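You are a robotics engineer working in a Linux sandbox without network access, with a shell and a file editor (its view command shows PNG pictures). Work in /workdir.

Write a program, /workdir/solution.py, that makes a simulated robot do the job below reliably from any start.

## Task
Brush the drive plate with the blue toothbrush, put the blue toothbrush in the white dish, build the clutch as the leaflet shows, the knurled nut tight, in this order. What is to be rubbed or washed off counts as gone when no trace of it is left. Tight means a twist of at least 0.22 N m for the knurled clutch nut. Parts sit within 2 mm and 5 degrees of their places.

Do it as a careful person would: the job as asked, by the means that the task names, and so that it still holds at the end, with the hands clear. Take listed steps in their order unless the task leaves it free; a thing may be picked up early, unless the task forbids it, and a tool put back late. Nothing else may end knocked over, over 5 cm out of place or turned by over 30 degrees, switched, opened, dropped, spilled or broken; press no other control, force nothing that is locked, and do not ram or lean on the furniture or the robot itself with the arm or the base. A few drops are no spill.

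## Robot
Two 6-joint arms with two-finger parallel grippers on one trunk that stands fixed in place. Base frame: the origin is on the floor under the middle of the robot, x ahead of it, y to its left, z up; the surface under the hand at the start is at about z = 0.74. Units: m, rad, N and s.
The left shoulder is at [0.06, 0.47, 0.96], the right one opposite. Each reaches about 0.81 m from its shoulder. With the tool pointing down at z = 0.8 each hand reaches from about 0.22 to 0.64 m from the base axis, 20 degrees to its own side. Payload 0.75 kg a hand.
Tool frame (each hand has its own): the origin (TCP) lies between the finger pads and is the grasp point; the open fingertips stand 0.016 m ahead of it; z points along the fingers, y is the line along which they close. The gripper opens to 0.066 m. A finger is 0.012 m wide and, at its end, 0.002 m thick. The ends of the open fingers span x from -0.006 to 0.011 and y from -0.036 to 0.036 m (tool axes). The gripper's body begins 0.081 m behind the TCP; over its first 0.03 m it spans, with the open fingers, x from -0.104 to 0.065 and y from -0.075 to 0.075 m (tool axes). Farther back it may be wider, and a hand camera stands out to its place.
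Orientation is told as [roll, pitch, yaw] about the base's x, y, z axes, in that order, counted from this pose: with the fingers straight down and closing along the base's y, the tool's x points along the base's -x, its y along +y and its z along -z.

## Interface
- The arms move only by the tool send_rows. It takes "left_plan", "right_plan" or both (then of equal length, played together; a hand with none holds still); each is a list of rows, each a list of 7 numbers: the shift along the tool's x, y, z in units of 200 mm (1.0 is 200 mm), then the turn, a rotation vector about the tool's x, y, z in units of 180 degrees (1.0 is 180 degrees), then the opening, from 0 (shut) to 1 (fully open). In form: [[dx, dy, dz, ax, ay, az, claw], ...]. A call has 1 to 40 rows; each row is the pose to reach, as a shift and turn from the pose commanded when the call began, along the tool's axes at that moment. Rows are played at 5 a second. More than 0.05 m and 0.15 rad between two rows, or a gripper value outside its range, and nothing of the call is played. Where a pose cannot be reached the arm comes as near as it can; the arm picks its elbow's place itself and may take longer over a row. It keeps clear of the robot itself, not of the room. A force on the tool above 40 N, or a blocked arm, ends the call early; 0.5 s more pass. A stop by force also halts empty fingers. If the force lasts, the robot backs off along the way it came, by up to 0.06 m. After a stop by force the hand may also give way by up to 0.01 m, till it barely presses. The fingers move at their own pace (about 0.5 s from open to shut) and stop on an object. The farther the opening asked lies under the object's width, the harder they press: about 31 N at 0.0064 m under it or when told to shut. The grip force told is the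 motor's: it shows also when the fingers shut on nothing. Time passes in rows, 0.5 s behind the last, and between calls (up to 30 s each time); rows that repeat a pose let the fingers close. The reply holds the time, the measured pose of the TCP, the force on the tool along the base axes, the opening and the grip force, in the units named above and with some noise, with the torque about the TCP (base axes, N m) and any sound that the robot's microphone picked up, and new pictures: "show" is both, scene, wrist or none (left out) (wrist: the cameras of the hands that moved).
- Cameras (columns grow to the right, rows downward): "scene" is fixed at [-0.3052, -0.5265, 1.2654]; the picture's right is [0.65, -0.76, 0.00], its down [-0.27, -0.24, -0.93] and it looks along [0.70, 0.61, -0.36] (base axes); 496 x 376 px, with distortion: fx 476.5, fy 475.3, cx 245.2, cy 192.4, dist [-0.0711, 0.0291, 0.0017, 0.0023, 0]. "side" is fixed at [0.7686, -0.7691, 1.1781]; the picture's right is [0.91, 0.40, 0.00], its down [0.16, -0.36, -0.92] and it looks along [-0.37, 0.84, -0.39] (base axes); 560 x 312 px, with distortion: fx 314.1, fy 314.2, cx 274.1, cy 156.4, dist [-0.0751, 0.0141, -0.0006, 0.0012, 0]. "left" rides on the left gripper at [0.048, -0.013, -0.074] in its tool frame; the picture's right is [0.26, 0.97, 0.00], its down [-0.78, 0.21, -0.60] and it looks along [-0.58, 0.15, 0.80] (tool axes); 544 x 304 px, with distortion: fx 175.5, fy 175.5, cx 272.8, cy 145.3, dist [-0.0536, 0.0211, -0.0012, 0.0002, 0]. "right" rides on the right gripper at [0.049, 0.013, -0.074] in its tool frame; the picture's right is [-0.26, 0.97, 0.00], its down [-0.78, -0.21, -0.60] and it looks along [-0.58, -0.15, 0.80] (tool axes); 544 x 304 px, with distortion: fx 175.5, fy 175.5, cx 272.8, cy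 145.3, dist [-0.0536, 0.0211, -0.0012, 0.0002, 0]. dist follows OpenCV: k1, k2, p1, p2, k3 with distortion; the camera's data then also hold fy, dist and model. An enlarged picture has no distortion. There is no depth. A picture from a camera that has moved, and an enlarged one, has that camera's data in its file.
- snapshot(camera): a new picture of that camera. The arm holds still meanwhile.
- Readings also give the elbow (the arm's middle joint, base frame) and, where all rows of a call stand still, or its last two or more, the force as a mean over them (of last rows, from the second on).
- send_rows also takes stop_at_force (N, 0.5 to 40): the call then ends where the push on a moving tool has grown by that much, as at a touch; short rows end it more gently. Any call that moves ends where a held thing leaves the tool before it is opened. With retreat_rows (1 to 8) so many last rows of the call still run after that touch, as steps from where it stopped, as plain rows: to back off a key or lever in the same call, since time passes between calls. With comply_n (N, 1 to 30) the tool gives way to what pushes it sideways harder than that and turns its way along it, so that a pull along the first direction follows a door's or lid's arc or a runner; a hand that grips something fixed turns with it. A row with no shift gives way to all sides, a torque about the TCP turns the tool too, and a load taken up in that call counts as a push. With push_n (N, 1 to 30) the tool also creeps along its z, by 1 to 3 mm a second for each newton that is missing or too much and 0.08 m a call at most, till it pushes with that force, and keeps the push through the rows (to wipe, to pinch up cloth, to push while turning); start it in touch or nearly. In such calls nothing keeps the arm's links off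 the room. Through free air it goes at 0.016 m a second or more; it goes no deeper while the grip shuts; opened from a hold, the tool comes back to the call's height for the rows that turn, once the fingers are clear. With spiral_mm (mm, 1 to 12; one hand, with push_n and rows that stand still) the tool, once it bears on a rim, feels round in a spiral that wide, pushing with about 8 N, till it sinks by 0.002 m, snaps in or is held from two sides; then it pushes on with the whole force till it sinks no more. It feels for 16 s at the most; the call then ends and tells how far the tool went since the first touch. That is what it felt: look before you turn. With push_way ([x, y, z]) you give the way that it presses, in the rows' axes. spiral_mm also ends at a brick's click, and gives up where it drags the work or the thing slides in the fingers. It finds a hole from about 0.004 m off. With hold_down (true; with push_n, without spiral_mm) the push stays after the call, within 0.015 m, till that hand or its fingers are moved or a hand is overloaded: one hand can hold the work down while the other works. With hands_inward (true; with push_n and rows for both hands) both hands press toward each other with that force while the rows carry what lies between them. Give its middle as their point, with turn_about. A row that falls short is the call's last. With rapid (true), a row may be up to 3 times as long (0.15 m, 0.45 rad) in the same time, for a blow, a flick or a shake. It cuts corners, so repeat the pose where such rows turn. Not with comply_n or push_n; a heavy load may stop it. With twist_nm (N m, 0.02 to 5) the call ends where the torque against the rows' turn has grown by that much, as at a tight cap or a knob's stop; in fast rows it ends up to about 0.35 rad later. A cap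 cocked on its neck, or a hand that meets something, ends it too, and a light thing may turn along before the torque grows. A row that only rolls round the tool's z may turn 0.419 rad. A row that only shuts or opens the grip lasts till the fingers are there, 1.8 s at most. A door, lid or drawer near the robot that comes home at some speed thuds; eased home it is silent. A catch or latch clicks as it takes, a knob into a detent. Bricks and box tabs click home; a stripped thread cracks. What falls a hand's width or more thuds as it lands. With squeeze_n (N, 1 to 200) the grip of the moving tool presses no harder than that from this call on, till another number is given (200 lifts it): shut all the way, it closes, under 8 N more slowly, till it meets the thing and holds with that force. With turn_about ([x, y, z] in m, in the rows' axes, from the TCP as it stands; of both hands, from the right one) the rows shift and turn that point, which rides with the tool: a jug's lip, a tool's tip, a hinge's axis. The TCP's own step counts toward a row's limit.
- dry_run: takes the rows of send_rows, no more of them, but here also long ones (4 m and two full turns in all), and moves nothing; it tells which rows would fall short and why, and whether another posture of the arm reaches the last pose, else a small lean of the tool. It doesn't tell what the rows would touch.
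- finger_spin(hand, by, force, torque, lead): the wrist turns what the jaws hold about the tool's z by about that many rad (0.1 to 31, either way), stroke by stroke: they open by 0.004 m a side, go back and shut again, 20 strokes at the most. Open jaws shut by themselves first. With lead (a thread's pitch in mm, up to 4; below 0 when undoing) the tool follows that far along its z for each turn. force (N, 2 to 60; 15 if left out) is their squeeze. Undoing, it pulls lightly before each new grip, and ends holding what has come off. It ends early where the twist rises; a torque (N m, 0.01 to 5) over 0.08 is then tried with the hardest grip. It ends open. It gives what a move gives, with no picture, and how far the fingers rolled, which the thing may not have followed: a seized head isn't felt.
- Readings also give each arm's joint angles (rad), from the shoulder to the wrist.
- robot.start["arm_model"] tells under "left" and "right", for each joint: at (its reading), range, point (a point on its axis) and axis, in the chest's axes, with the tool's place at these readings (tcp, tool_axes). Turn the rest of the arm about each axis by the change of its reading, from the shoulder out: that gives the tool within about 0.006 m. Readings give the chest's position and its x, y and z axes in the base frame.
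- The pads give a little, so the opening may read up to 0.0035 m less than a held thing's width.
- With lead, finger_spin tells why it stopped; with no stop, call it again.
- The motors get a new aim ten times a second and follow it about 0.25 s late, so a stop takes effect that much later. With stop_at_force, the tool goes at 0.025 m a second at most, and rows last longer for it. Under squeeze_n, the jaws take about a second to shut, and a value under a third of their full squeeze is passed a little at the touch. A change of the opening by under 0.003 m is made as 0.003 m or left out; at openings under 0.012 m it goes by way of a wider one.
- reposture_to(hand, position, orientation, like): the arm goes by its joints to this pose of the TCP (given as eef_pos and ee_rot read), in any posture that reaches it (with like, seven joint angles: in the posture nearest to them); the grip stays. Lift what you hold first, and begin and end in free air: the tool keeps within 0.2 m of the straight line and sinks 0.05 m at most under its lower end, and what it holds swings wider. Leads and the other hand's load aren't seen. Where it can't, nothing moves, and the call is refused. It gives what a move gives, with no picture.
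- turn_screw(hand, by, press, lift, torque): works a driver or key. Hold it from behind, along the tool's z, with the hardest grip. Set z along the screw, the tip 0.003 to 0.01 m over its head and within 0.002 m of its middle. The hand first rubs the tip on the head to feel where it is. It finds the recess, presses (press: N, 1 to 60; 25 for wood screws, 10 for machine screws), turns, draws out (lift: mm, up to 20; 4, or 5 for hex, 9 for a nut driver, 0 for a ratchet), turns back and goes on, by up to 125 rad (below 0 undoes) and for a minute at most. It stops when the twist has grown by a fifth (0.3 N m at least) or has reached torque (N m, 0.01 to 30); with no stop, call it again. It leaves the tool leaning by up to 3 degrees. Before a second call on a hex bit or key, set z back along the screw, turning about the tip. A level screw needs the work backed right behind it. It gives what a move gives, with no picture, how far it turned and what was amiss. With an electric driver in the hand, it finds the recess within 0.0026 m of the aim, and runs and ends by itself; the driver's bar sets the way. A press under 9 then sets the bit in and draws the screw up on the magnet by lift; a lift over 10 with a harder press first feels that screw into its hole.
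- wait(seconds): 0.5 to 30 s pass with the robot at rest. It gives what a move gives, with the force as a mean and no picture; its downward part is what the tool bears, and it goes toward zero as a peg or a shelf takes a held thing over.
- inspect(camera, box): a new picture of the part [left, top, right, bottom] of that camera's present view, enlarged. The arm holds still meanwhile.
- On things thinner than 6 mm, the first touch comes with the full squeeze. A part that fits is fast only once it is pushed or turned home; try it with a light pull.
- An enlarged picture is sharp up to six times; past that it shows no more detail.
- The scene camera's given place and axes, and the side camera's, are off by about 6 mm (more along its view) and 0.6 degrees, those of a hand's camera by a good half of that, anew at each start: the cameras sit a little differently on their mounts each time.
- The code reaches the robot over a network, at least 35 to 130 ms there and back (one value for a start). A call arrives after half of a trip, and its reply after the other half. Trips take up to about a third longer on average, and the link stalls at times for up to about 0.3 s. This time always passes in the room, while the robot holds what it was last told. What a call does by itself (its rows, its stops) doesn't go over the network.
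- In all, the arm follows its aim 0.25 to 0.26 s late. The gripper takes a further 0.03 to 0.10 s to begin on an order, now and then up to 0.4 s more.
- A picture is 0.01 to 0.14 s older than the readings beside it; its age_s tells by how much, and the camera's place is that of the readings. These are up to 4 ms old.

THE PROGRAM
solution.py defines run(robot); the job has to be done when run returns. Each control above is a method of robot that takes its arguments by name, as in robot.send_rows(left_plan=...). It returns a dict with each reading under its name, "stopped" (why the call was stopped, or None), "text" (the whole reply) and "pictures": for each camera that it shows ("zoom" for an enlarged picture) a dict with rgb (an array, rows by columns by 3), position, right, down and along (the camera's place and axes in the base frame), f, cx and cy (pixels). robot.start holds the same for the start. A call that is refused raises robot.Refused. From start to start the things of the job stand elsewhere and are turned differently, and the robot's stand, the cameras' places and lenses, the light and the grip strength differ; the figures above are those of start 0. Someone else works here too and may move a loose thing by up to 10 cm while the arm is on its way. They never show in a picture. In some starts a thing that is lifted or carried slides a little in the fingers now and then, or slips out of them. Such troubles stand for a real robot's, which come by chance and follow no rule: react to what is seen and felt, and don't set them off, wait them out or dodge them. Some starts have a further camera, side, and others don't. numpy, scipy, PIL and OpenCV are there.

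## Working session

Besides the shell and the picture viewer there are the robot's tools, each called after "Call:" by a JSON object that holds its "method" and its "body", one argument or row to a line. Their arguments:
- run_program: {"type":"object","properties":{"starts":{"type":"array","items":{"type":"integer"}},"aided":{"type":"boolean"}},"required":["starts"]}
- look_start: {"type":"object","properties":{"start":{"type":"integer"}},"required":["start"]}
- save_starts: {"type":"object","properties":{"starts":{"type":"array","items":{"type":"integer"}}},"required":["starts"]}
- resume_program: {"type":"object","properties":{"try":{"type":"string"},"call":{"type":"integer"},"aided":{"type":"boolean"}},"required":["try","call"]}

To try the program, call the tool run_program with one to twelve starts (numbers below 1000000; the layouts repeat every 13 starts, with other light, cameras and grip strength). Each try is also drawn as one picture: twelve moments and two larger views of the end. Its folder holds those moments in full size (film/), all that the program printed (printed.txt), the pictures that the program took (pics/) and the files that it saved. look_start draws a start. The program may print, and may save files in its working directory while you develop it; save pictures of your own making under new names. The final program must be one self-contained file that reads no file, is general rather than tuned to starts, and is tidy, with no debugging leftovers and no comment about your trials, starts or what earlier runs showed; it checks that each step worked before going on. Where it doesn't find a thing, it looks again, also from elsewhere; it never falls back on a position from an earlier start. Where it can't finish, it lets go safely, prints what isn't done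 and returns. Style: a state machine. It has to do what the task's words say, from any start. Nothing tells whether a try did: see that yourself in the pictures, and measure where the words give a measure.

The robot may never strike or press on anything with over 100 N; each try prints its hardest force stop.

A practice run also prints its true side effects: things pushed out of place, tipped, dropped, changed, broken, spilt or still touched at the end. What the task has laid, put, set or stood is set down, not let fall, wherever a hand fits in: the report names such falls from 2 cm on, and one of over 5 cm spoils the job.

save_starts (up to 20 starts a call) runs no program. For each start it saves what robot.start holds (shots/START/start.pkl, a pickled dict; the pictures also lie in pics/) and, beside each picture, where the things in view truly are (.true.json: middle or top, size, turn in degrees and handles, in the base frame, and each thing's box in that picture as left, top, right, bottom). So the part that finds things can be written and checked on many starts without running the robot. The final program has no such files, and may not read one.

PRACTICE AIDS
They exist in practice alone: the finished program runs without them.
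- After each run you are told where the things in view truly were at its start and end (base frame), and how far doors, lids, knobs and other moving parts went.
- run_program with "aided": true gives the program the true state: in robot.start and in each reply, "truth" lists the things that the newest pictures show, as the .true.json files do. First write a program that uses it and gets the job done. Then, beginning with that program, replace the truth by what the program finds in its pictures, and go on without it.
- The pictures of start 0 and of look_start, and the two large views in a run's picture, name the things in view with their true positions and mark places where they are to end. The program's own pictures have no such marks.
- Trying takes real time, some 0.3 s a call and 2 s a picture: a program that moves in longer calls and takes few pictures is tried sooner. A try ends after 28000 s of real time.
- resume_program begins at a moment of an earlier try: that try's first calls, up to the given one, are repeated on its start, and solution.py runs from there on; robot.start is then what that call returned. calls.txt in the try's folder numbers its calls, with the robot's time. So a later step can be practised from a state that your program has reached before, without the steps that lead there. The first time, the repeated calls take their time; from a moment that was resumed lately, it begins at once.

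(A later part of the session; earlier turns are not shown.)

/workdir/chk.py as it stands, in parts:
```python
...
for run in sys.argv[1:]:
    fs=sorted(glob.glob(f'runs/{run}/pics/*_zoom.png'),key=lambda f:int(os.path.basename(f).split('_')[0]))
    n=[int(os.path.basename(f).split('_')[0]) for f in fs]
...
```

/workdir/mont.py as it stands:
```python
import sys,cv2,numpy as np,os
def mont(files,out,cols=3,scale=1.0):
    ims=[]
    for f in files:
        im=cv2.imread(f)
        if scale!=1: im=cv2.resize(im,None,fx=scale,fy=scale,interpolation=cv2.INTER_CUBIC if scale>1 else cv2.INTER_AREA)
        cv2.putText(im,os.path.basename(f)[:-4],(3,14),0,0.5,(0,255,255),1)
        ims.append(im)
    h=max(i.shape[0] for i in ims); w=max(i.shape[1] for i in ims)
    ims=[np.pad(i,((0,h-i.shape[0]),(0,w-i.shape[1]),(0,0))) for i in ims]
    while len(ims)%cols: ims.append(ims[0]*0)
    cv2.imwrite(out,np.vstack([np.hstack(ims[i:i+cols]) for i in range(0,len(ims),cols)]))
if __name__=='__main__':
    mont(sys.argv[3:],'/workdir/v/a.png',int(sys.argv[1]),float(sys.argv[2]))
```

View /workdir/v/a.png

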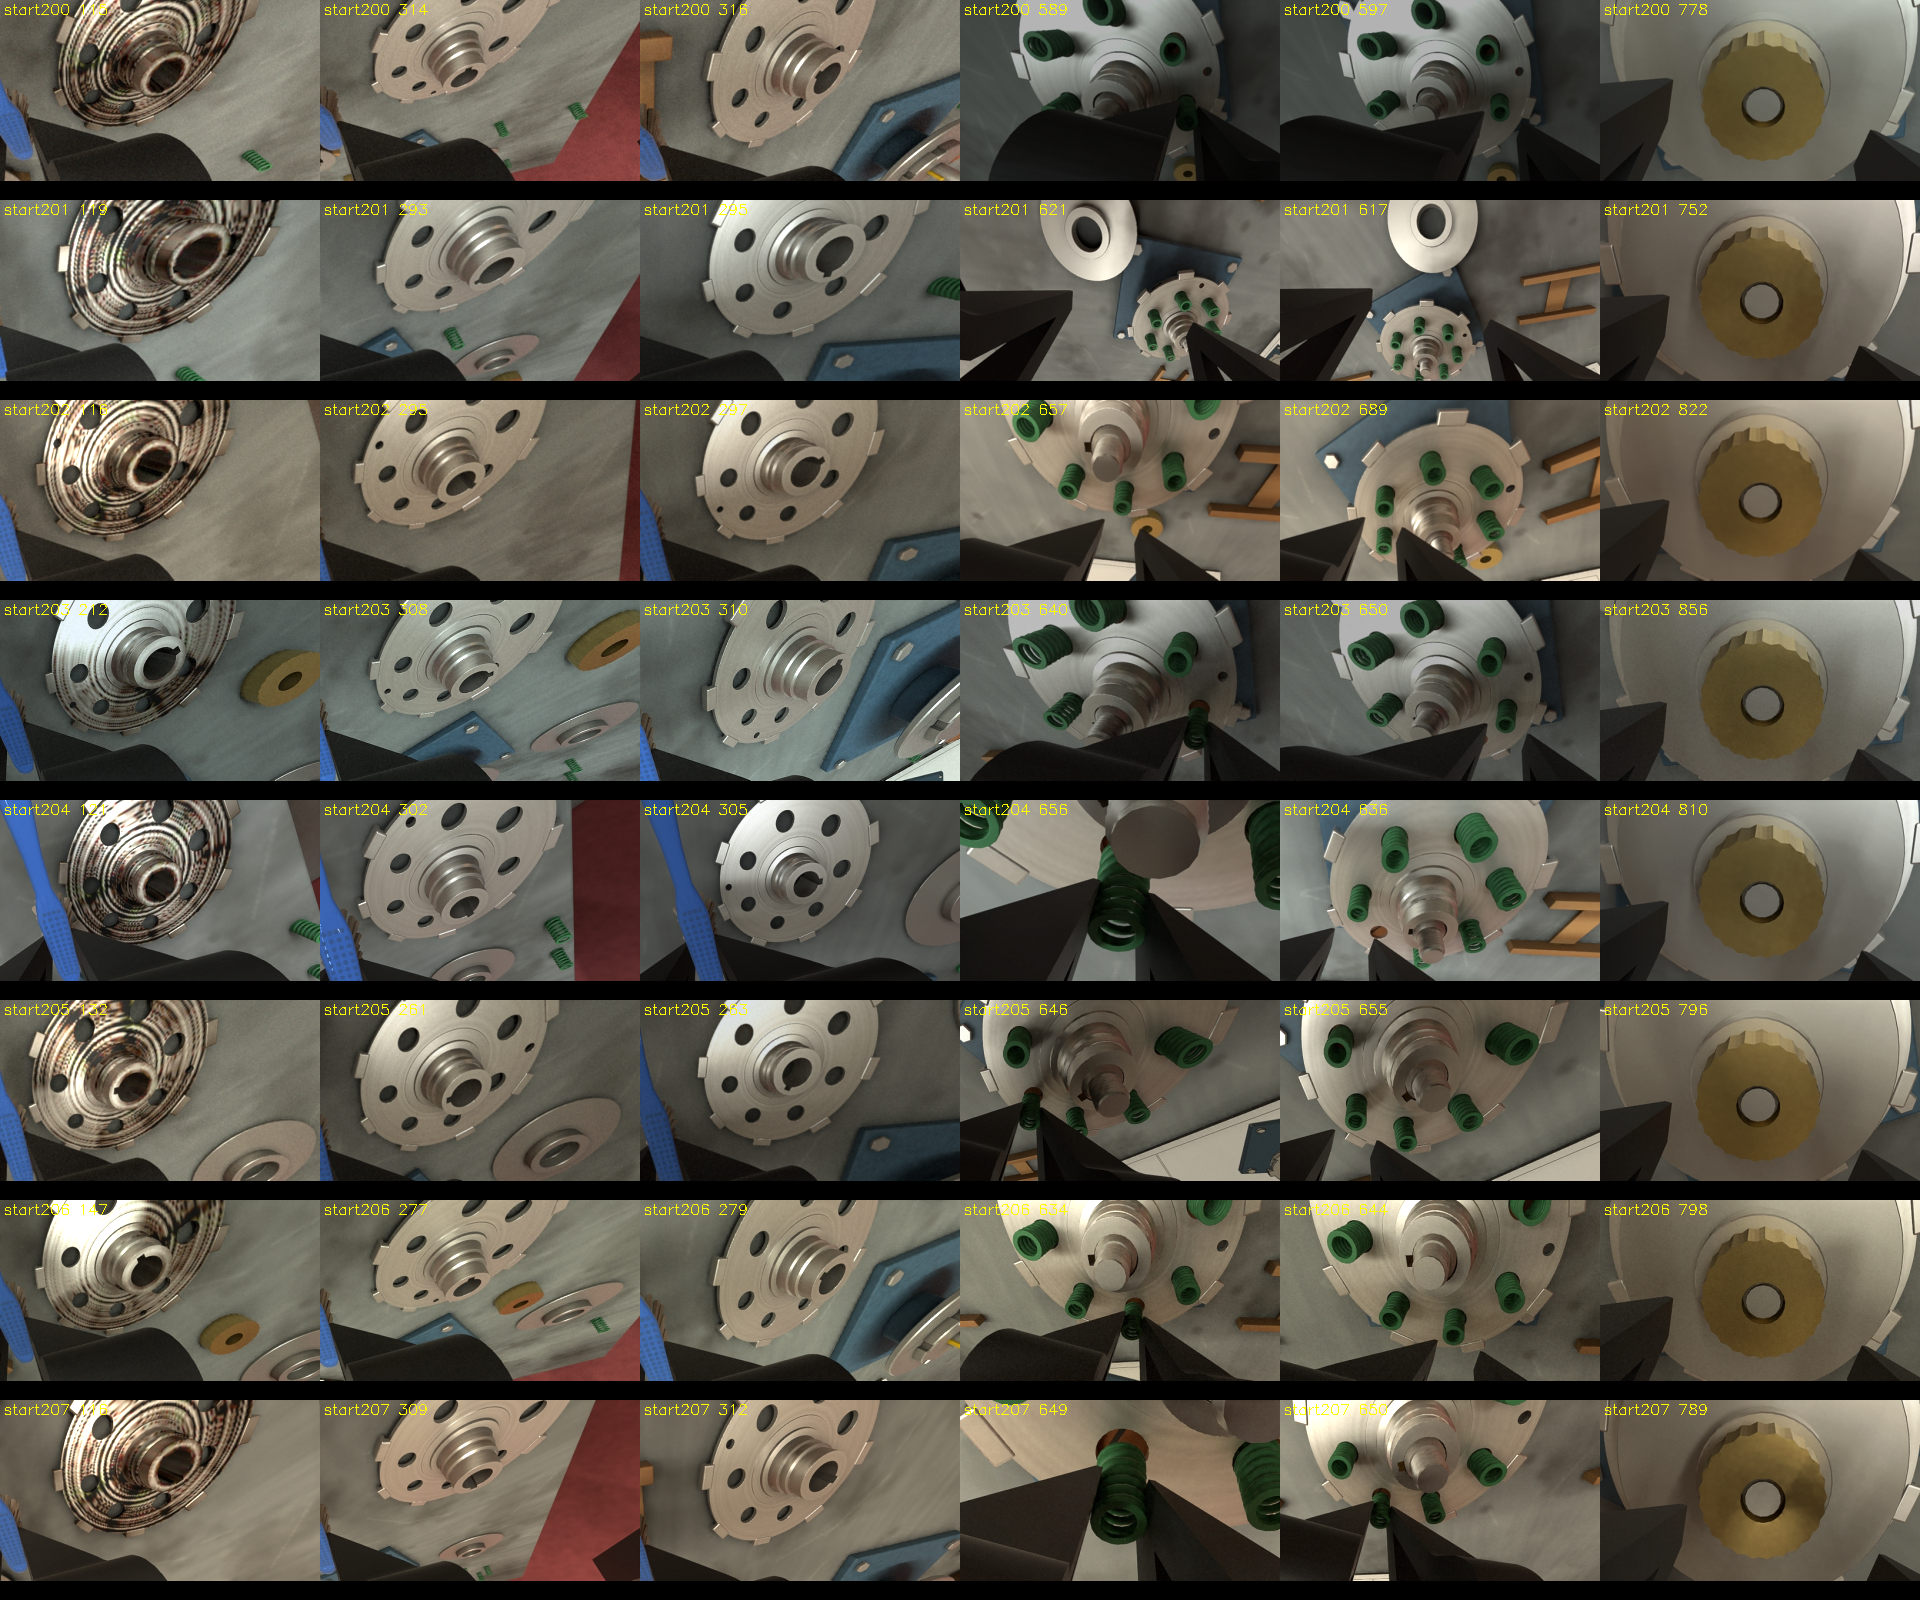

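```bash
cd /workdir && ls runs/045_start201/pics/*.png | sed 's/.*\///;s/_zoom.png//' | tail -32 | tr '\n' ' '; echo; ls runs/046_start206/pics/*.png | sed 's/.*\///;s/_zoom.png//' | tail -32 | tr '\n' ' '; echo; sed -n 600,635p runs/045_start201/calls.txt | tr '\n' ';'; echo; sed -n 645,680p runs/046_start206/calls.txt | tr '\n' ';'; cat src/k_hand.py
```

```text
570 573 575 583 586 591 592 599 600 602 604 612 617 619 621 623 625 627 632 635 641 642 649 651 653 659 661 664 665 673 676 752 
600 603 607 608 616 617 619 621 626 628 633 634 644 645 647 649 658 660 666 668 674 675 682 685 687 695 697 703 704 713 716 798 
600 1485.4 s send_rows;601 1487.6 s send_rows;602 1487.7 s inspect;603 1495.9 s send_rows;604 1496.1 s inspect;605 1497.3 s send_rows;606 1499.5 s send_rows;607 1499.7 s inspect;608 1500.0 s inspect;609 1502.7 s send_rows;610 1505.1 s send_rows;611 1507.6 s send_rows;612 1509.9 s send_rows;613 1510.9 s send_rows;614 1512.3 s send_rows;615 1514.6 s send_rows;616 1514.8 s inspect;617 1520.7 s send_rows;618 1520.8 s inspect;619 1523.5 s send_rows;620 1526.0 s send_rows;621 1528.5 s send_rows;622 1531.0 s send_rows;623 1533.2 s send_rows;624 1534.7 s send_rows;625 1539.3 s send_rows;626 1543.2 s send_rows;627 1544.5 s send_rows;628 1546.7 s send_rows;629 1549.0 s send_rows;630 1551.5 s send_rows;631 1553.2 s send_rows;632 1557.8 s send_rows;633 1561.7 s send_rows;634 1563.1 s send_rows;635 1565.4 s send_rows;
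645 1581.4 s inspect;646 1584.0 s send_rows;647 1586.4 s send_rows;648 1588.8 s send_rows;649 1591.2 s send_rows;650 1593.3 s send_rows;651 1594.3 s send_rows;652 1595.7 s send_rows;653 1597.9 s send_rows;654 1598.0 s inspect;655 1603.4 s send_rows;656 1604.4 s send_rows;657 1604.5 s inspect;658 1607.0 s send_rows;659 1609.4 s send_rows;660 1611.8 s send_rows;661 1614.2 s send_rows;662 1616.4 s send_rows;663 1617.8 s send_rows;664 1622.4 s send_rows;665 1626.2 s send_rows;666 1627.5 s send_rows;667 1629.7 s send_rows;668 1631.9 s send_rows;669 1634.3 s send_rows;670 1635.7 s send_rows;671 1640.3 s send_rows;672 1644.1 s send_rows;673 1645.5 s send_rows;674 1647.6 s send_rows;675 1649.8 s send_rows;676 1652.2 s send_rows;677 1654.6 s send_rows;678 1656.0 s send_rows;679 1660.6 s send_rows;680 1664.3 s send_rows;

# ----------------------------------------------------------------------------- a hand at work

class Mishap(Exception):
    """A step went wrong in a way that a fresh look may mend."""


class Search:
    """Where an opening may be, given the places at which a part has met its rim."""

    GRID = np.stack(np.meshgrid(*[np.arange(-4, 4.01, 0.2)] * 2), -1) * MM

    def __init__(self, window):
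        self.window = window
        self.belief = (1 + np.sum(self.GRID ** 2, -1) / MM ** 2) ** -2.0

    def missed(self, place):
        self.belief *= 1 - 0.85 * np.exp(-np.sum((self.GRID - place) ** 2, -1) / self.window ** 2)

    def best(self):
        chance = cv2.GaussianBlur(self.belief, (0, 0), 0.6 * self.window / (0.2 * MM))
        return np.r_[self.GRID[np.unravel_index(np.argmax(chance), chance.shape)], 0]


PLAIN_SHARE = {PLATE: 0.6, BRUSH: 0.93}       # a fit that finds this much of the outline needs no rival


class Hand(Arm):
    """An arm at work: it looks at things, takes them and sets them down."""

    def __init__(self, robot, name, world):
        super().__init__(robot, name)
        self.world, self.calibration = world, Calibration(self)
        self.held = None            # the thing in the hand
        self.hold = None            # the grip that was chosen for it
        self.grasp = None           # the tool's pose in that thing's frame, as last seen

    # -- travelling

    def bulk(self):
        """Points on the hand and on what it holds, in the tool frame."""
        points = np.r_[finger_points(max(self.width, self.claw * OPENING)), BODY]
        return np.r_[points, move(inv(self.grasp), self.held.kind.points)] if self.held else points

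    def travel(self, T):
        """Go to a pose, as low as is safe but over everything on the way."""
        points = self.bulk()
        poses = [self.tool_at(q) for q in [self.goal] + self.sweep(self.joints_for(T))]
        lifts = np.pad([self.world.lift(move(P, points)) for P in poses], 1, "edge")
        way = [self.raised(P, lifts[k:k + 3].max()) for k, P in enumerate(poses)]
        route = self.line(way[0], 15 * MM) + [self.joints_for(way[0])] * int(lifts[0] > 10 * MM)
        for start, end in zip(way, way[1:]):
            route += self.line(end, 40 * MM, start)
        route += [route[-1]] * int(lifts[-1] > 10 * MM) + self.line(T, 12 * MM, way[-1])
        self.need(self.send(route + route[-1:], learn=length(route[-1] - self.goal)))

    def need(self, arrived):
        """Raise a mishap if a move was cut short or the held thing has gone."""
        if self.held and (self.width < 0.5 * self.hold.width or self.says("left the tool")):
            lost = self.let_go()
            self.world.drop(lost)
            raise Mishap(f"the {lost.kind.name} slipped out of the hand")
        if not arrived:
            raise Mishap(f"the {self.name} arm was stopped")

    def park(self):
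        side = np.sign(self.chain.shoulder[1])
        place = self.chain.shoulder + [0.32 if self.held else 0.24, 0.04 * side, -0.02]
        self.travel(pose(place, leaning(0.15 * side, 0)))

    def view_pose(self, point, distance, turn=0.0, lean=0.0):
        """A pose from which the camera sees a point behind the fingers."""
        home, points = self.bearing(point), self.bulk()
        for farther in (0, 0.03, 0.06):
            for angle in sorted(np.arange(-0.3, 1.1, 0.05), key=lambda angle: abs(angle - lean)):
                R = rot(polar(angle, home - np.pi / 2)) @ leaning(home + turn, 0)
                ray = unit(R @ [-0.3, self.mount[1, 3] * (40 if self.held else -5), 1.0])
                T = pose(point - ray * (distance + farther) - R @ self.mount[:3, 3], R)
                if self.strain(T) < 4 and self.world.clearance(move(T, points)) >= 20 * MM:
                    return T
        return None

    def view(self, point, distance, turn=0.0, lean=0.0):
        """Go where the camera sees a point; False if there is no such place."""
        self.claw = self.claw if self.held else 1.0
        T = self.view_pose(point, distance, turn, lean)
        if T is not None:
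            self.travel(T)
        return T is not None

    # -- looking

    def picture(self, points, margin=0.0, of_held=False):
        """A picture enlarged round points in the room, with the fingers and a brush in them struck out."""
        points = (points[:, None] + polar(margin, spokes(4))).reshape(-1, 3)
        view = self.look(move(inv(self.tool @ self.mount), points))
        mask_fingers(view, self.width, self.mount)
        if self.held and self.held.kind is BRUSH and not of_held:
            mask(view, move(inv(self.grasp @ self.mount), BRUSH.points))
        return view

    def camera(self, view):
        return self.tool_at(view.q) @ self.mount

    def hiders(self, view, thing):
        """What may hide a thing, with its pose in the camera."""
        back = inv(self.camera(view))
        near = [(other.kind.shape, back @ other.T) for other in self.world.things
                if other is not thing and other.kind.shape.solids
                and length(other.middle - thing.middle) < other.kind.radius + thing.kind.radius + 0.02]
        if self.held and self.held is not thing:
            near.append((self.held.kind.shape, inv(self.grasp @ self.mount)))
        return near

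    def learn_mount(self, least):
        """Find how the camera sits on the hand, from the fingers at two openings.
        False if less than that share of their outline shows, or the two pictures disagree."""
        T, sights = inv(self.mount), []
        for width in (0.6 * OPENING, OPENING):
            self.grip(width)
            shape = finger_shape(self.width, self.mount)
            sights.append((self.look(move(T, shape.rows[:, :3]), 0.3), shape))

        def guess(view, shape):
            matches = [view.match(shape, shifted(T, UP * depth), 0.14 * view.f, blur=1.5)
                       for depth in np.arange(-21, 22, 3) * MM]
            return pose(max(matches, key=lambda match: match[0])[1][:3, 3], T[:3, :3])

        fits = max(([refine(shape, start, [(view, np.eye(4), [])], scatter(8 * MM, 0.01), 10, T)
                     for view, shape in sights] for start in [guess(*sight) for sight in sights]),
                   key=lambda fits: fits[0].share + fits[1].share)
        self.note("mount", *sights[0], fits[0])
        self.note("mount", *sights[1], fits[1])
        if min(fit.share for fit in fits) < least or length((fits[0].T - fits[1].T)[:3, 3]) > 1.8 * MM:
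            return False
        for fit in fits:
            self.calibration.add_mount(fit)
        return True

    def seek(self, view, thing, doubt, turn):
        """Fit a thing that may be this far off its pose to a picture."""
        spread = self.calibration.doubt(view, thing.T, thing.spot) + thing.spread(doubt, turn)
        fit = locate(view, thing.kind.shape, inv(self.camera(view)) @ thing.T,
                     spread + scatter(2.5 * MM, DEG) * thing.landmark, self.hiders(view, thing))
        if thing.kind in DISCS and thing.level is None and other_disc(view, thing.kind, fit.T):
            fit.share = 0.0
        return fit

    def credit(self, view, thing, doubt, turn):
        """How much a picture speaks for a thing, and its pose there. A loose fit needs much of the outline in view."""
        fit = self.seek(view, thing, doubt, turn)
        T = self.camera(view) @ fit.T
        if (thing.kind is BRUSH and not brush_colours(view, fit.T, thing.lying)
                or thing.landmark and (tilt_of(T) > 2.5 * DEG or abs(T[2, 3] - thing.level) > 3.5 * MM)):
            return 0.0, T
        return min(fit.share, 1.0 if thing.level else fit.count / (0.4 * len(thing.kind.shape.rows))), T

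    def hunt(self, view, kind):
        """The poses, with their credits, in which a wide picture may show a fallen thing.
        The likely directions are found first, and then how the thing would lie in each."""
        camera = self.camera(view)
        for other in self.world.all(kind):
            if not other.fitted:
                mask(view, move(inv(camera), other.points))

        def matches(rays, reach):
            middles = [(ray, camera[:3, 3] + ray * (TABLE + z - camera[2, 3]) / ray[2])
                       for ray in unit(rays @ camera[:3, :3].T) for z in np.arange(0, 85, 12) * MM]
            found = [view.match(kind.shape, inv(camera) @ T, reach, blur=2.0, step=2) for ray, middle in middles
                     for T, _ in Thing(kind, pose(middle)).postures(0.0, 1.0) if T[:3, 2] @ ray < -0.55]
            return [T for _, T in sorted(found, key=lambda match: -match[0])]

        rays, found = [], []
        for T in matches(view.rays(view.size * [[0.25, 0.35], [0.5, 0.45], [0.75, 0.35]]), 110):
            if len(rays) < 3 and all(length(unit(T[:3, 3]) - ray) > 0.1 for ray in rays):
                rays.append(unit(T[:3, 3]))
        for ray in rays:
            found += sorted((self.credit(view, Thing(kind, camera @ T, None), 8 * MM, np.pi)
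                             for T in matches(ray[None], 24)[:4]), key=lambda fit: -fit[0])[:1]
        return found

    def sight(self, thing, doubt, turn, view=None):
        """Look at a thing that may be this far off its pose, and correct the pose.
        A landmark also improves the calibration. False if the thing is not there."""
        calibration = self.calibration
        view = view or self.picture(thing.points, 3 * doubt + 3 * MM)
        fit = self.seek(view, thing, doubt, turn)
        self.note("sight", view, thing.kind, fit, thing.T)
        if fit.share < 0.5 or fit.count < 20:
            return False
        if thing.landmark:
            if thing.spot not in calibration.spots:
                thing.spot = Spot(self.camera(view) @ fit.T, thing.level)
            calibration.add(view, thing.spot, fit)
            fit = refine(thing.kind.shape, fit.T, [(view, np.eye(4), self.hiders(view, thing))],
                         calibration.doubt(view, thing.spot.T, thing.spot), 2,
                         inv(self.camera(view)) @ thing.spot.T)
        thing.T = self.camera(view) @ fit.T
        if thing.level is not None and not (thing.lying or thing.kind is BRUSH):
            thing.T = flat(*(thing.middle - UP * thing.kind.height / 2), yaw_of(thing.T))
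        return True

    def recognise(self, thing, aside=0.0, lean=0.0):
        """Look at a thing from close by, in whichever way it may lie; False if it is not there."""
        if not self.view(thing.middle, 0.12 + 0.8 * min(thing.kind.radius, 0.1), aside, lean):
            return False
        doubt, enough = (8 * MM, PLAIN_SHARE.get(thing.kind, 0.8)) if thing.level else (14 * MM, 0.9)
        turn = np.pi if thing.kind in LANDMARKS and not thing.known else 8 * DEG
        view, thing.spot = self.picture(thing.points, 3 * doubt + 3 * MM), None
        for other in self.world.all(SPRING) if thing.kind is SPRING else []:
            if other is not thing and other.fitted:
                mask(view, move(inv(self.camera(view)), other.points))
        before, best, needed = (thing.T, thing.level), None, 0.0
        for thing.T, thing.level in [before] + thing.postures(self.bearing(thing.middle)):
            share, _ = self.credit(view, thing, doubt, turn)
            least = 0.7 if thing.level is None else 0.6 if thing.kind is BRUSH else 0.5
            if share > max(needed + 0.07 * (thing.level != before[1]), least):
                best, needed = (thing.T, thing.level), share + 0.05
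                if share > enough:
                    break
        thing.T, thing.level = best or before
        if not (self.sight(thing, doubt, turn, view) and best):
            thing.T, thing.level = before
            return False
        on_table = flat(*thing.T[:2, 3], TABLE, yaw_of(thing.T))
        if thing.level is None and thing.sits_in(on_table):
            thing.T, thing.level = on_table, TABLE
        if thing.rest and not thing.rest.known and thing.level:
            self.see_rest(view, thing)
        thing.known = True
        return True

    def see_rest(self, view, disc):
        """Find how the rest under a disc is turned."""
        rest, camera = disc.rest, self.camera(view)
        rest.T = flat(*disc.T[:2, 3], disc.T[2, 3] - REST, yaw_of(rest.T))
        fit = locate(view, rest.kind.shape, inv(camera) @ rest.T,
                     scatter(np.array([2, 2, 0.5]) * MM, np.array([0.3, 0.3, 6]) * DEG), self.hiders(view, rest))
        self.note("sight", view, rest.kind, fit, rest.T)
        T = camera @ fit.T if fit.share > 0.5 else rest.T
        rest.T, rest.known = flat(*T[:2, 3], TABLE, yaw_of(T)), True

    def note(self, *what):
        pass

    def calibrate(self, thing, distance):
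        """Look at a thing from five sides, to find the errors in the arm's readings."""
        sides = [(1.1, 0, 0), (1, 1.2, 0.3), (1, -1.2, 0.15), (1, 0, 0.6), (0.9, -0.3, 0.1)]
        seen, doubt, turn = set(), 15 * MM, 5 * DEG
        for k, (scale, aside, lean) in enumerate(sides + sides[:2]):
            if (k % 5 not in seen and self.view(thing.middle, distance * scale, aside, lean)
                    and self.sight(thing, doubt, turn)):
                seen, doubt, turn = seen | {k % 5}, 2 * MM, DEG
        return len(seen) >= 4

    def check_hold(self, loose):
        """See how the thing lies in the hand; `loose` widens the search for it."""
        kind, G = self.held.kind, self.grasp
        self.held.T = self.tool @ inv(G)
        view = self.picture(self.held.points, 5 * MM * loose + 3 * MM, of_held=True)
        pads = carry(flat(*move(G, TIP), np.arctan2(-G[0, 1], G[1, 1])))
        turns = np.array([0.4, 1.5, 0.3] if kind is BRUSH else [0.4, 1, 1 if kind in DISCS else 2]) * DEG
        spread = pads @ scatter(np.array([1, 0.3, 0.5]) * MM, turns) @ pads.T
        fit, wide = (locate(view, kind.shape, inv(G @ self.mount), spread * scale ** 2, self.hiders(view, self.held))
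                     for scale in (loose, 6))
        self.note("hold", view, kind, fit, self.held.T, wide)
        if wide.share > max(fit.share + 0.07, 0.55):
            fit = wide
        if fit.share > 0.42 and fit.count > 12:
            self.grasp = inv(self.mount @ fit.T)

    # -- taking and setting down

    def reach(self, thing, grip, rise):
        """Bring the open fingers down from a height into place for a grip on a thing."""
        self.claw = grip.opening / OPENING
        self.travel(shifted(thing.T @ grip.T, UP * rise))
        if not self.sight(thing, 2 * MM, 1.5 * DEG):
            thing.level = None if thing.kind in DISCS else thing.level
            raise Mishap(f"the {thing.kind.name} is not where it was")
        T = thing.T @ grip.T
        self.need(self.poise(shifted(T, UP * 5 * MM), within=1.0 * MM))
        for _ in range(5):
            self.need(self.stroke(shifted(T, -UP * 1.2 * MM * grip.flush), 9 * MM, not grip.flush))
            miss = self.miss(T)
            self.note("take", miss)
            if length(miss[:2]) < 1.5 * MM and (grip.flush or abs(miss[2]) < grip.slack):
                break

    def take(self, thing, grip):
        """Come down on a thing, close on it and lift it."""
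        self.reach(thing, grip, thing.kind.height + 14 * MM)
        self.grip(0, 6, squeeze_n=200)
        G = inv(thing.T) @ self.tool
        self.note("closed", self.miss(thing.T @ grip.T))
        if not -4 * MM < self.width - grip.width < 2.5 * MM:
            self.release(grip.opening, 30 * MM)
            raise Mishap(f"the fingers missed the {thing.kind.name}")
        self.held, self.hold = thing, grip
        self.grasp = G @ pose((0, (inv(G) @ grip.T)[1, 3], 0))
        self.world.things.remove(thing)
        self.burden(thing.kind.weight)
        T = thing.T @ grip.T
        if (way := self.world.way_out(thing)) is not None:
            self.need(self.slide(T := shifted(T, way), 4 * MM))
        self.need(self.slide(self.raised(T, 35 * MM), 6 * MM))
        self.check_hold(2.5)

    def let_go(self):
        """Give the held thing back to the world, where the hand last had it."""
        thing, self.held = self.held, None
        thing.T, thing.spot, thing.rest, thing.level = self.tool @ inv(self.grasp), None, None, None
        self.world.things.append(thing)
        self.burden(-thing.kind.weight)
        return thing

    def release(self, opening, rise):
        """Open the fingers and draw the hand straight up."""
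        if self.held:
            self.let_go()
        self.ease()
        self.grip(opening)
        self.slide(self.raised(self.tool, rise), 6 * MM)

    def held_miss(self, T):
        """By what the held thing is off from a pose."""
        return (self.tool @ inv(self.grasp))[:3, 3] - T[:3, 3]

    def enter(self, gate, depth, window):
        """Peck the held part that deep past a rim that it meets at the pose `gate`; False if it will not go."""
        search, bias = Search(window), np.zeros(3)
        for _ in range(12):
            aim = search.best()
            self.need(self.stroke(shifted(gate, aim + bias - UP * (depth + 2.7 * MM)) @ self.grasp, depth + 8 * MM))
            miss = self.held_miss(gate)
            self.note("peck", miss, aim, bias)
            if miss[2] < -depth:
                return True
            search.missed(miss[:2])
            bias[:2] = np.clip(bias + 0.5 * (aim - miss), -1.5 * MM, 1.5 * MM)[:2]
        return False

    def settle(self, T):
        """Lower the held part to a pose until it bears; the height by which it stays short."""
        self.need(self.slide(shifted(T, -UP * 1.5 * MM) @ self.grasp, 3 * MM))
        for beyond in (3.5 * MM, 5.5 * MM):
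            if self.held_miss(T)[2] > 1.5 * MM:
                self.need(self.slide(shifted(T, -UP * beyond) @ self.grasp, 3 * MM))
        self.note("settle", self.held_miss(T))
        return self.held_miss(T)[2]

    def set_down(self, place):
        """Stand the held thing in a place and let go of it."""
        thing = self.held
        self.travel(shifted(place, UP * 20 * MM) @ self.grasp)
        self.check_hold(1.5)
        low = max(0.0, -move(self.grasp, finger_points(self.width))[:, 2].min())
        self.need(self.poise(shifted(place, UP * (low + 5 * MM)) @ self.grasp, within=1.5 * MM))
        self.need(self.stroke(shifted(place, UP * (low - 0.7 * MM)) @ self.grasp, 8 * MM))
        self.note("set", self.held_miss(place))
        self.release(self.width + 10 * MM, 40 * MM)
        thing.T = flat(*thing.T[:2, 3], place[2, 3], yaw_of(thing.T) - yaw_of(place)) @ pose(axes=place[:3, :3])
        thing.level = TABLE if tilt_of(place) < DEG else None
```

```bash
cd /workdir && A=runs/045_start201/pics; B=runs/046_start206/pics; python3 mont.py 4 0.75 $A/602_zoom.png $A/604_zoom.png $A/612_zoom.png $A/617_zoom.png $A/619_zoom.png $A/621_zoom.png $A/623_zoom.png $A/625_zoom.png $B/647_zoom.png $B/649_zoom.png $B/658_zoom.png $B/660_zoom.png $B/666_zoom.png $B/668_zoom.png $B/674_zoom.png $B/675_zoom.png; cat src/l_team.py
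```

```text
# ----------------------------------------------------------------------------- both hands

ROWS = (0.33, 0.5, 0.67)
SCANS = {"left": [(x, y) for y, way in ((0.56, 1), (0.27, -1), (-0.02, 1)) for x in ROWS[::way]],
         "right": [(x, y) for y, way in ((-0.33, 1), (-0.04, -1)) for x in ROWS[::way]]}
FIELD = np.array([[0.11, 0.2, 0], [0.11, -0.2, 0], [-0.11, 0.17, 0], [-0.11, -0.17, 0]])


class Team:
    """Both hands, of which one at a time is out over the table, and their search for things."""

    def __init__(self, robot):
        self.world = World()
        self.planner = Planner(self.world)
        self.left, self.right = self.hands = [Hand(robot, name, self.world) for name in ("left", "right")]
        self.out = self.right

    def use(self, hand):
        if self.out is not hand:
            self.out.park()
            self.out = hand
        return hand

    def scan(self, hand, places=None, shift=(0, 0)):
        """Pictures from high over some places, or else over the hand's whole side of the table."""
        self.use(hand)
        points = [np.r_[np.add(place[:2], shift), TABLE] for place in (SCANS[hand.name] if places is None else places)]
        return [(hand, hand.picture(point + FIELD)) for point in points
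                if hand.view(point, 0.34, -0.8 * hand.bearing(point), 0.15)]

    def take_stock(self, shots):
        """Enter what the pictures show of the things that are still missing; True if none is left."""
        charts = {height: Chart(shots, height) for height in {height for height, _ in STOCK.values()}}
        for kind, (height, _) in STOCK.items():
            missing = kind.count - len(self.world.all(kind))
            for thing in charts[height].things(kind, self.world)[:missing] if missing else []:
                self.world.add(thing)
        self.world.ground = np.vstack([thing.points[:, :2] for thing in self.world.things if thing.kind is not LEAFLET])
        return all(len(self.world.all(kind)) == kind.count for kind in STOCK)

    def guesses(self, kind, shots):
        """The things of a kind that pictures may show: those lying flat, then those that lean."""
        for height in {STOCK[kind][0], 4 * MM}:
            for thing in Chart(shots, height).things(kind, self.world)[:2]:
                thing.level = None if kind is BRUSH else thing.level
                yield thing
        fits = [fit for hand, view in shots if kind in LANDMARKS for fit in hand.hunt(view, kind)]
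        for credit, T in sorted(fits, key=lambda fit: -fit[0])[:4]:
            if credit > 0.8:
                yield Thing(kind, T, None)

    def search(self, kind, hand, near=None):
        """Look for a thing round a place, and then all over the table."""
        other = self.right if hand is self.left else self.left
        rounds = [] if near is None else [(hand, [near]), (hand, near + polar(0.1, spokes(4)))]
        for scanner, places in rounds + [(hand, None), (other, None)]:
            for thing in self.guesses(kind, self.scan(scanner, places)):
                self.world.add(thing)
                if scanner.recognise(thing):
                    return thing
                self.world.things.remove(thing)
        raise Mishap(f"no {kind.name} is to be found")

    def loose(self, kind):
        """The things of a kind that are not on the jig; they are sought if none is known."""
        things = [thing for thing in self.world.all(kind) if not thing.fitted]
        return things or [self.search(kind, self.out)]

    def find(self, hand, thing):
        """The thing as seen from close by, or the one that is found in its stead."""
        sides = [(0, 0)] if thing.level else [(0, 0), (0.9, 0.3), (-0.9, 0.2)]
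        if any(self.use(hand).recognise(thing, *side) for side in sides):
            return thing
        self.world.things.remove(thing)
        try:
            return self.search(thing.kind, hand, thing.middle)
        except Mishap:
            self.world.things.append(thing)
            raise

    def align(self, by_left, by_right):
        """Make both arms agree on a point that they have seen."""
        ways = [np.cross(UP, by_left - hand.chain.shoulder)[:2] * sign for hand, sign in zip(self.hands, (1, -1))]
        angles = np.linalg.solve(np.column_stack(ways), (by_right - by_left)[:2])
        if np.abs(angles).max() > 8 * DEG:
            raise Mishap("the arms do not agree on where the drive plate lies")
        turn, _ = [hand.calibration.swing(angle) for hand, angle in zip(self.hands, angles)]
        for thing in self.world.things:
            thing.T = turn @ thing.T

    def shift(self, thing, user, onward, limit=np.inf):
        """Move a part to where its user can work with it; False if that would cost more than the limit."""
        plans = {hand: self.planner.shift(hand, thing, user, onward, limit) for hand in self.hands if not hand.held}
        hand = min(plans, key=lambda hand: plans[hand][2])
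        if plans[hand][2] >= limit:
            if limit == np.inf:
                raise Mishap(f"the {thing.kind.name} is out of reach")
            return False
        if tilt_of(plans[hand][1]) > LEAN / 2:
            self.find(hand, self.world.one(PLATE))
        thing = self.find(hand, thing)
        grip, place, cost = self.planner.shift(hand, thing, user, onward)
        if cost < np.inf:
            self.take(hand, thing, grip)
            hand.set_down(place)
            thing.moves += 1
        return True

    def take(self, hand, thing, grip):
        self.planner.failed.append(thing.T @ grip.T)
        self.use(hand).take(thing, grip)
        self.planner.failed.pop()

    def put_down(self, hand):
        """Stand the held thing on a free part of the table."""
        spots = self.world.free_spots(hand.held, [hand.chain.shoulder])
        for spot in spots:
            place = self.planner.place_for(hand, [flat(*(spot + UP * MM), yaw) for yaw in HEADINGS], 30 * MM)
            if place is not None:
                return self.use(hand).set_down(shifted(place, -UP * MM))
        raise Mishap(f"there is no room for the {hand.held.kind.name}")
```

View /workdir/v/a.png

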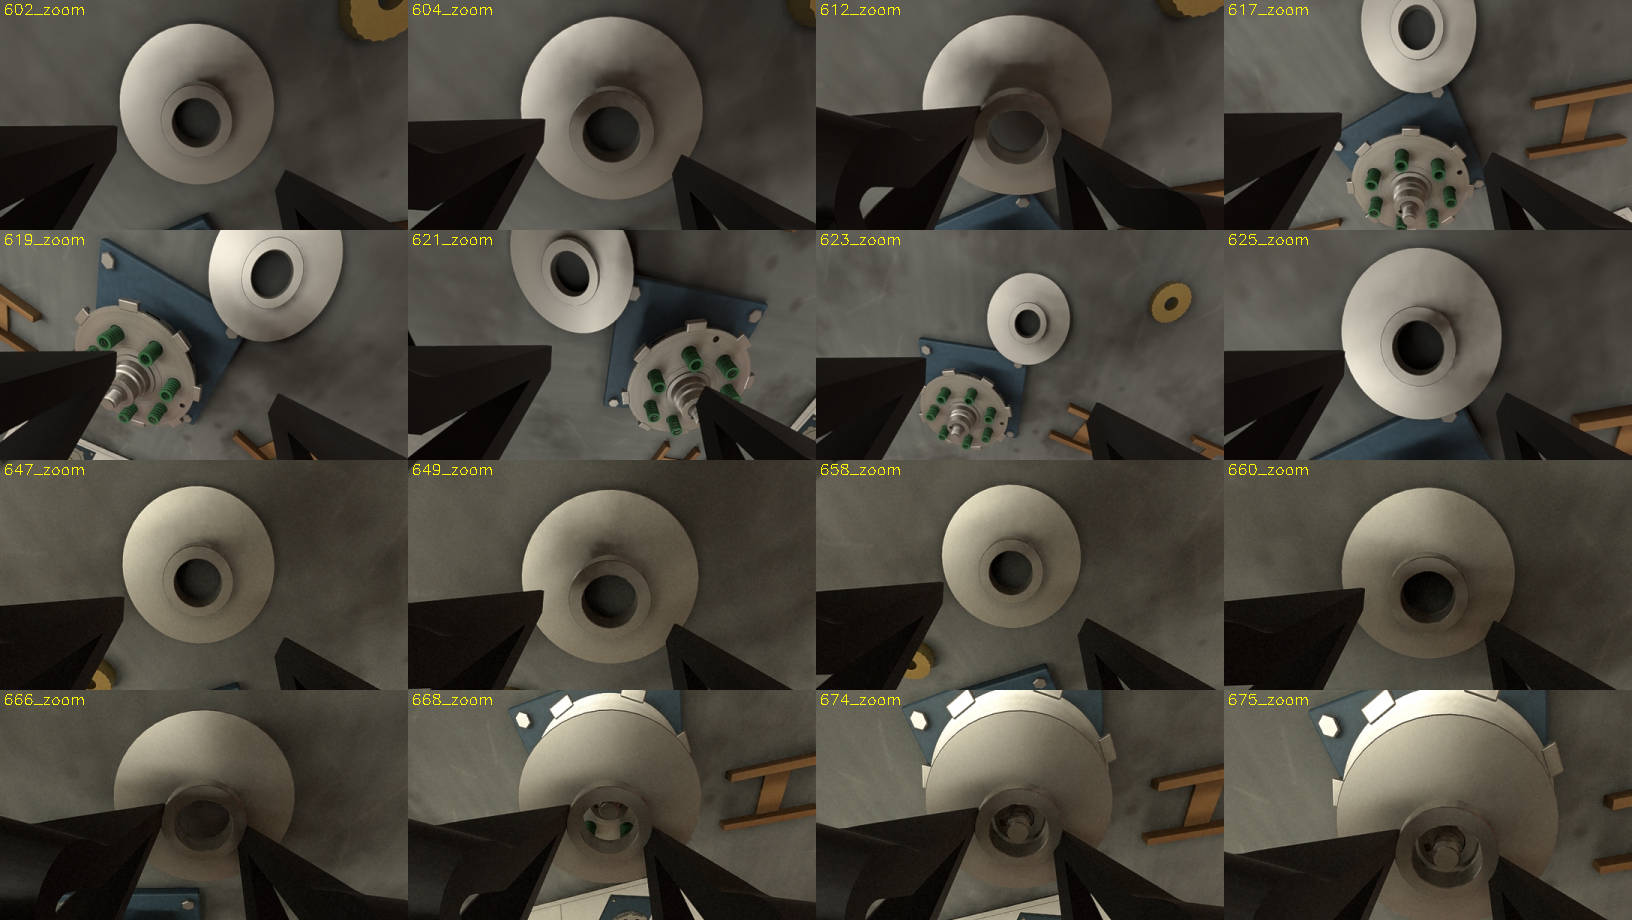

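Call:
{"method": "run_program", "body": {
  "starts": [208,209,210,211,212]
}}

```text
start 208: the program ran to its end; ended at 1648 s after 719 calls; force stops 0; side effects: none; picture: runs/047_start208/film.png
truly, at the start (base frame, m): blue toothbrush middle [0.425, -0.091, 0.755], turned -1.0 degrees; drive plate middle [0.376, 0.01, 0.757], turned 92.0 degrees; brush dish top [0.516, -0.233, 0.744], turned -61.0 degrees; friction disc middle [0.624, 0.383, 0.756], turned -93.0 degrees; steel disc middle [0.602, 0.032, 0.755], turned -97.0 degrees; friction disc middle [0.5, 0.594, 0.756], turned -87.0 degrees; clutch spring middle [0.588, 0.644, 0.751], turned 51.0 degrees; clutch spring middle [0.304, 0.544, 0.751], turned 44.0 degrees; clutch spring middle [0.342, 0.492, 0.751], turned 169.0 degrees; clutch spring middle [0.529, 0.368, 0.751], turned -132.0 degrees; clutch spring middle [0.641, 0.242, 0.751], turned 62.0 degrees; clutch spring middle [0.585, 0.112, 0.751], turned -40.0 degrees; spring cover middle [0.434, 0.395, 0.746], turned 138.0 degrees; knurled clutch nut middle [0.382, 0.213, 0.747], turned 6.0 degrees; brush rest middle [0.404, -0.091, 0.748], turned 0.0 degrees; white dish middle [0.516, -0.233, 0.75], turned -61.0 degrees
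truly, at the end (base frame, m): blue toothbrush middle [0.518, -0.232, 0.748], turned 29.0 degrees; drive plate middle [0.52, 0.22, 0.809], turned -89.0 degrees; brush dish top [0.516, -0.233, 0.744], turned -61.0 degrees; friction disc middle [0.52, 0.22, 0.788], turned -135.0 degrees; steel disc middle [0.52, 0.219, 0.791], turned -30.0 degrees; friction disc middle [0.52, 0.219, 0.793], turned -90.0 degrees; clutch spring middle [0.49, 0.198, 0.806], turned -16.0 degrees; clutch spring middle [0.539, 0.253, 0.806], turned 138.0 degrees; clutch spring middle [0.484, 0.23, 0.806], turned -146.0 degrees; clutch spring middle [0.549, 0.194, 0.806], turned 63.0 degrees; clutch spring middle [0.558, 0.226, 0.806], turned -85.0 degrees; spring cover middle [0.521, 0.22, 0.823], turned 127.0 degrees; knurled clutch nut middle [0.52, 0.22, 0.837], turned 33.0 degrees; wooden rest middle [0.498, 0.594, 0.747], turned -89.0 degrees; wooden rest middle [0.624, 0.383, 0.747], turned -93.0 degrees; white dish middle [0.516, -0.233, 0.75], turned -61.0 degrees
Trouble: the friction disc slipped out of the hand.
Trouble: the friction disc slipped out of the hand.
Trouble: the fingers missed the spring cover.
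The job is done.

start 209: the program ran to its end; ended at 2334 s after 986 calls; force stops 0; side effects: none; picture: runs/047_start209/film.png
truly, at the start (base frame, m): blue toothbrush middle [0.496, -0.244, 0.755], turned 8.0 degrees; drive plate middle [0.462, -0.095, 0.757], turned 88.0 degrees; brush dish top [0.587, -0.354, 0.744], turned -98.0 degrees; friction disc middle [0.712, 0.212, 0.756], turned -92.0 degrees; steel disc middle [0.697, -0.146, 0.755], turned -104.0 degrees; friction disc middle [0.658, 0.427, 0.756], turned -95.0 degrees; clutch spring middle [0.639, 0.319, 0.751], turned 85.0 degrees; clutch spring middle [0.52, 0.155, 0.751], turned 108.0 degrees; clutch spring middle [0.475, 0.053, 0.751], turned -147.0 degrees; clutch spring middle [0.593, -0.034, 0.751], turned -94.0 degrees; clutch spring middle [0.451, 0.093, 0.751], turned 21.0 degrees; clutch spring middle [0.409, 0.363, 0.751], turned -124.0 degrees; clutch spring middle [0.529, 0.0, 0.751], turned -37.0 degrees; spring cover middle [0.546, 0.243, 0.746], turned -2.0 degrees; knurled clutch nut middle [0.453, 0.307, 0.747], turned -17.0 degrees; brush rest middle [0.475, -0.247, 0.748], turned 8.0 degrees
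truly, at the end (base frame, m): blue toothbrush middle [0.59, -0.353, 0.748], turned -16.0 degrees; drive plate middle [0.62, 0.07, 0.809], turned -88.0 degrees; brush dish top [0.587, -0.354, 0.744], turned -98.0 degrees; friction disc middle [0.62, 0.07, 0.788], turned -90.0 degrees; steel disc middle [0.62, 0.07, 0.791], turned -90.0 degrees; friction disc middle [0.62, 0.07, 0.793], turned 180.0 degrees; clutch spring middle [0.604, 0.105, 0.806], turned 9.0 degrees; clutch spring middle [0.619, 0.032, 0.806], turned -161.0 degrees; clutch spring middle [0.649, 0.045, 0.806], turned -56.0 degrees; clutch spring middle [0.657, 0.077, 0.806], turned 51.0 degrees; spring cover middle [0.619, 0.07, 0.823], turned -88.0 degrees; knurled clutch nut middle [0.62, 0.07, 0.837], turned -130.0 degrees; brush rest middle [0.475, -0.247, 0.748], turned 8.0 degrees; white dish middle [0.587, -0.354, 0.75], turned -98.0 degrees; wooden rest middle [0.658, 0.427, 0.747], turned -95.0 degrees
Trouble: the steel disc slipped out of the hand.
Trouble: the spring does not go into its hole.
Trouble: the spring does not go into its hole.
Trouble: the spring does not go into its hole.
The job is done.

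start 210: the program ran to its end; ended at 1662 s after 691 calls; force stops 0; side effects: none; picture: runs/047_start210/film.png
truly, at the start (base frame, m): blue toothbrush middle [0.462, -0.114, 0.755], turned -8.0 degrees; drive plate middle [0.371, 0.003, 0.757], turned -89.0 degrees; brush dish top [0.495, -0.28, 0.744], turned -87.0 degrees; friction disc middle [0.54, 0.347, 0.756], turned -101.0 degrees; steel disc middle [0.545, -0.008, 0.755], turned -91.0 degrees; friction disc middle [0.557, 0.535, 0.756], turned -97.0 degrees; clutch spring middle [0.316, 0.532, 0.751], turned 36.0 degrees; clutch spring middle [0.382, 0.439, 0.751], turned 0.0 degrees; clutch spring middle [0.549, 0.113, 0.751], turned -105.0 degrees; clutch spring middle [0.286, 0.372, 0.751], turned -103.0 degrees; clutch spring middle [0.434, 0.36, 0.751], turned 1.0 degrees; clutch spring middle [0.38, 0.307, 0.751], turned -161.0 degrees; clutch spring middle [0.36, 0.647, 0.751], turned -68.0 degrees; spring cover middle [0.283, 0.278, 0.746], turned -120.0 degrees; knurled clutch nut middle [0.275, 0.128, 0.747], turned 34.0 degrees; brush rest middle [0.441, -0.111, 0.748], turned -8.0 degrees
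truly, at the end (base frame, m): blue toothbrush middle [0.499, -0.279, 0.748], turned 10.0 degrees; drive plate middle [0.47, 0.17, 0.809], turned -90.0 degrees; brush dish top [0.495, -0.28, 0.744], turned -87.0 degrees; friction disc middle [0.47, 0.17, 0.793], turned -135.0 degrees; steel disc middle [0.47, 0.17, 0.791], turned 150.0 degrees; friction disc middle [0.471, 0.17, 0.788], turned -135.0 degrees; clutch spring middle [0.456, 0.206, 0.806], turned -13.0 degrees; clutch spring middle [0.508, 0.176, 0.806], turned -15.0 degrees; clutch spring middle [0.439, 0.149, 0.806], turned 135.0 degrees; clutch spring middle [0.499, 0.144, 0.806], turned -119.0 degrees; clutch spring middle [0.468, 0.132, 0.806], turned -29.0 degrees; clutch spring middle [0.489, 0.204, 0.806], turned -161.0 degrees; clutch spring middle [0.434, 0.181, 0.806], turned -151.0 degrees; spring cover middle [0.47, 0.17, 0.823], turned -112.0 degrees; knurled clutch nut middle [0.47, 0.17, 0.837], turned 61.0 degrees; wooden rest middle [0.557, 0.535, 0.747], turned -97.0 degrees
The job is done.

start 211: the program ran to its end; ended at 2083 s after 866 calls; force stops 0; side effects: none; picture: runs/047_start211/film.png
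truly, at the start (base frame, m): blue toothbrush middle [0.435, -0.189, 0.755], turned -3.0 degrees; drive plate middle [0.454, -0.068, 0.757], turned 21.0 degrees; brush dish top [0.545, -0.323, 0.744], turned -106.0 degrees; friction disc middle [0.654, 0.312, 0.756], turned -79.0 degrees; steel disc middle [0.649, -0.062, 0.755], turned -66.0 degrees; friction disc middle [0.682, 0.483, 0.756], turned -88.0 degrees; clutch spring middle [0.707, 0.148, 0.751], turned 50.0 degrees; clutch spring middle [0.6, 0.462, 0.751], turned 157.0 degrees; clutch spring middle [0.648, 0.401, 0.751], turned -102.0 degrees; clutch spring middle [0.546, 0.233, 0.751], turned -17.0 degrees; clutch spring middle [0.427, 0.371, 0.751], turned 124.0 degrees; clutch spring middle [0.546, 0.371, 0.751], turned 95.0 degrees; clutch spring middle [0.494, 0.241, 0.751], turned 51.0 degrees; spring cover middle [0.414, 0.114, 0.746], turned -153.0 degrees; knurled clutch nut middle [0.396, 0.325, 0.747], turned -102.0 degrees; brush rest middle [0.414, -0.188, 0.748], turned -3.0 degrees
truly, at the end (base frame, m): blue toothbrush middle [0.552, -0.323, 0.748], turned -8.0 degrees; drive plate middle [0.57, 0.12, 0.809], turned -92.0 degrees; brush dish top [0.545, -0.323, 0.744], turned -106.0 degrees; friction disc middle [0.57, 0.12, 0.793], turned -89.0 degrees; steel disc middle [0.571, 0.12, 0.791], turned 90.0 degrees; friction disc middle [0.571, 0.12, 0.788], turned -134.0 degrees; clutch spring middle [0.566, 0.082, 0.806], turned 35.0 degrees; clutch spring middle [0.557, 0.156, 0.806], turned -116.0 degrees; clutch spring middle [0.534, 0.132, 0.806], turned -16.0 degrees; clutch spring middle [0.59, 0.152, 0.806], turned 126.0 degrees; clutch spring middle [0.597, 0.093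, 0.806], turned 118.0 degrees; spring cover middle [0.57, 0.119, 0.823], turned -82.0 degrees; knurled clutch nut middle [0.57, 0.12, 0.837], turned -7.0 degrees; white dish middle [0.545, -0.323, 0.75], turned -106.0 degrees; brush rest middle [0.413, -0.188, 0.748], turned -3.0 degrees; wooden rest middle [0.682, 0.483, 0.747], turned -87.0 degrees
Trouble: the fingers missed the knurled nut.
The job is done.

start 212: the program ran to its end; ended at 1725 s after 721 calls; force stops 0; side effects: none; picture: runs/047_start212/film.png
truly, at the start (base frame, m): blue toothbrush middle [0.382, -0.13, 0.755], turned 5.0 degrees; drive plate middle [0.346, 0.005, 0.757], turned 114.0 degrees; brush dish top [0.435, -0.24, 0.744], turned -85.0 degrees; friction disc middle [0.489, 0.343, 0.756], turned -109.0 degrees; steel disc middle [0.556, -0.021, 0.755], turned -92.0 degrees; friction disc middle [0.534, 0.527, 0.756], turned -98.0 degrees; clutch spring middle [0.331, 0.445, 0.751], turned 17.0 degrees; clutch spring middle [0.332, 0.385, 0.751], turned -80.0 degrees; clutch spring middle [0.613, 0.164, 0.751], turned -99.0 degrees; clutch spring middle [0.54, 0.062, 0.751], turned -153.0 degrees; clutch spring middle [0.554, 0.442, 0.751], turned 57.0 degrees; clutch spring middle [0.593, 0.324, 0.751], turned -24.0 degrees; clutch spring middle [0.619, 0.099, 0.751], turned -145.0 degrees; spring cover middle [0.29, 0.178, 0.746], turned 156.0 degrees; knurled clutch nut middle [0.385, 0.309, 0.747], turned 5.0 degrees; brush rest middle [0.361, -0.131, 0.748], turned 5.0 degrees
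truly, at the end (base frame, m): blue toothbrush middle [0.435, -0.24, 0.748], turned 12.0 degrees; drive plate middle [0.47, 0.171, 0.809], turned -90.0 degrees; brush dish top [0.435, -0.24, 0.744], turned -85.0 degrees; friction disc middle [0.47, 0.17, 0.793], turned -135.0 degrees; steel disc middle [0.47, 0.17, 0.791], turned -30.0 degrees; friction disc middle [0.47, 0.17, 0.788], turned -135.0 degrees; clutch spring middle [0.498, 0.145, 0.806], turned -43.0 degrees; clutch spring middle [0.456, 0.206, 0.806], turned -95.0 degrees; clutch spring middle [0.468, 0.132, 0.806], turned -139.0 degrees; clutch spring middle [0.489, 0.203, 0.806], turned 148.0 degrees; clutch spring middle [0.434, 0.182, 0.806], turned 12.0 degrees; clutch spring middle [0.439, 0.149, 0.806], turned -55.0 degrees; clutch spring middle [0.508, 0.176, 0.806], turned 156.0 degrees; spring cover middle [0.47, 0.171, 0.823], turned 172.0 degrees; knurled clutch nut middle [0.47, 0.17, 0.837], turned 14.0 degrees; wooden rest middle [0.534, 0.527, 0.747], turned -98.0 degrees
The job is done.
```

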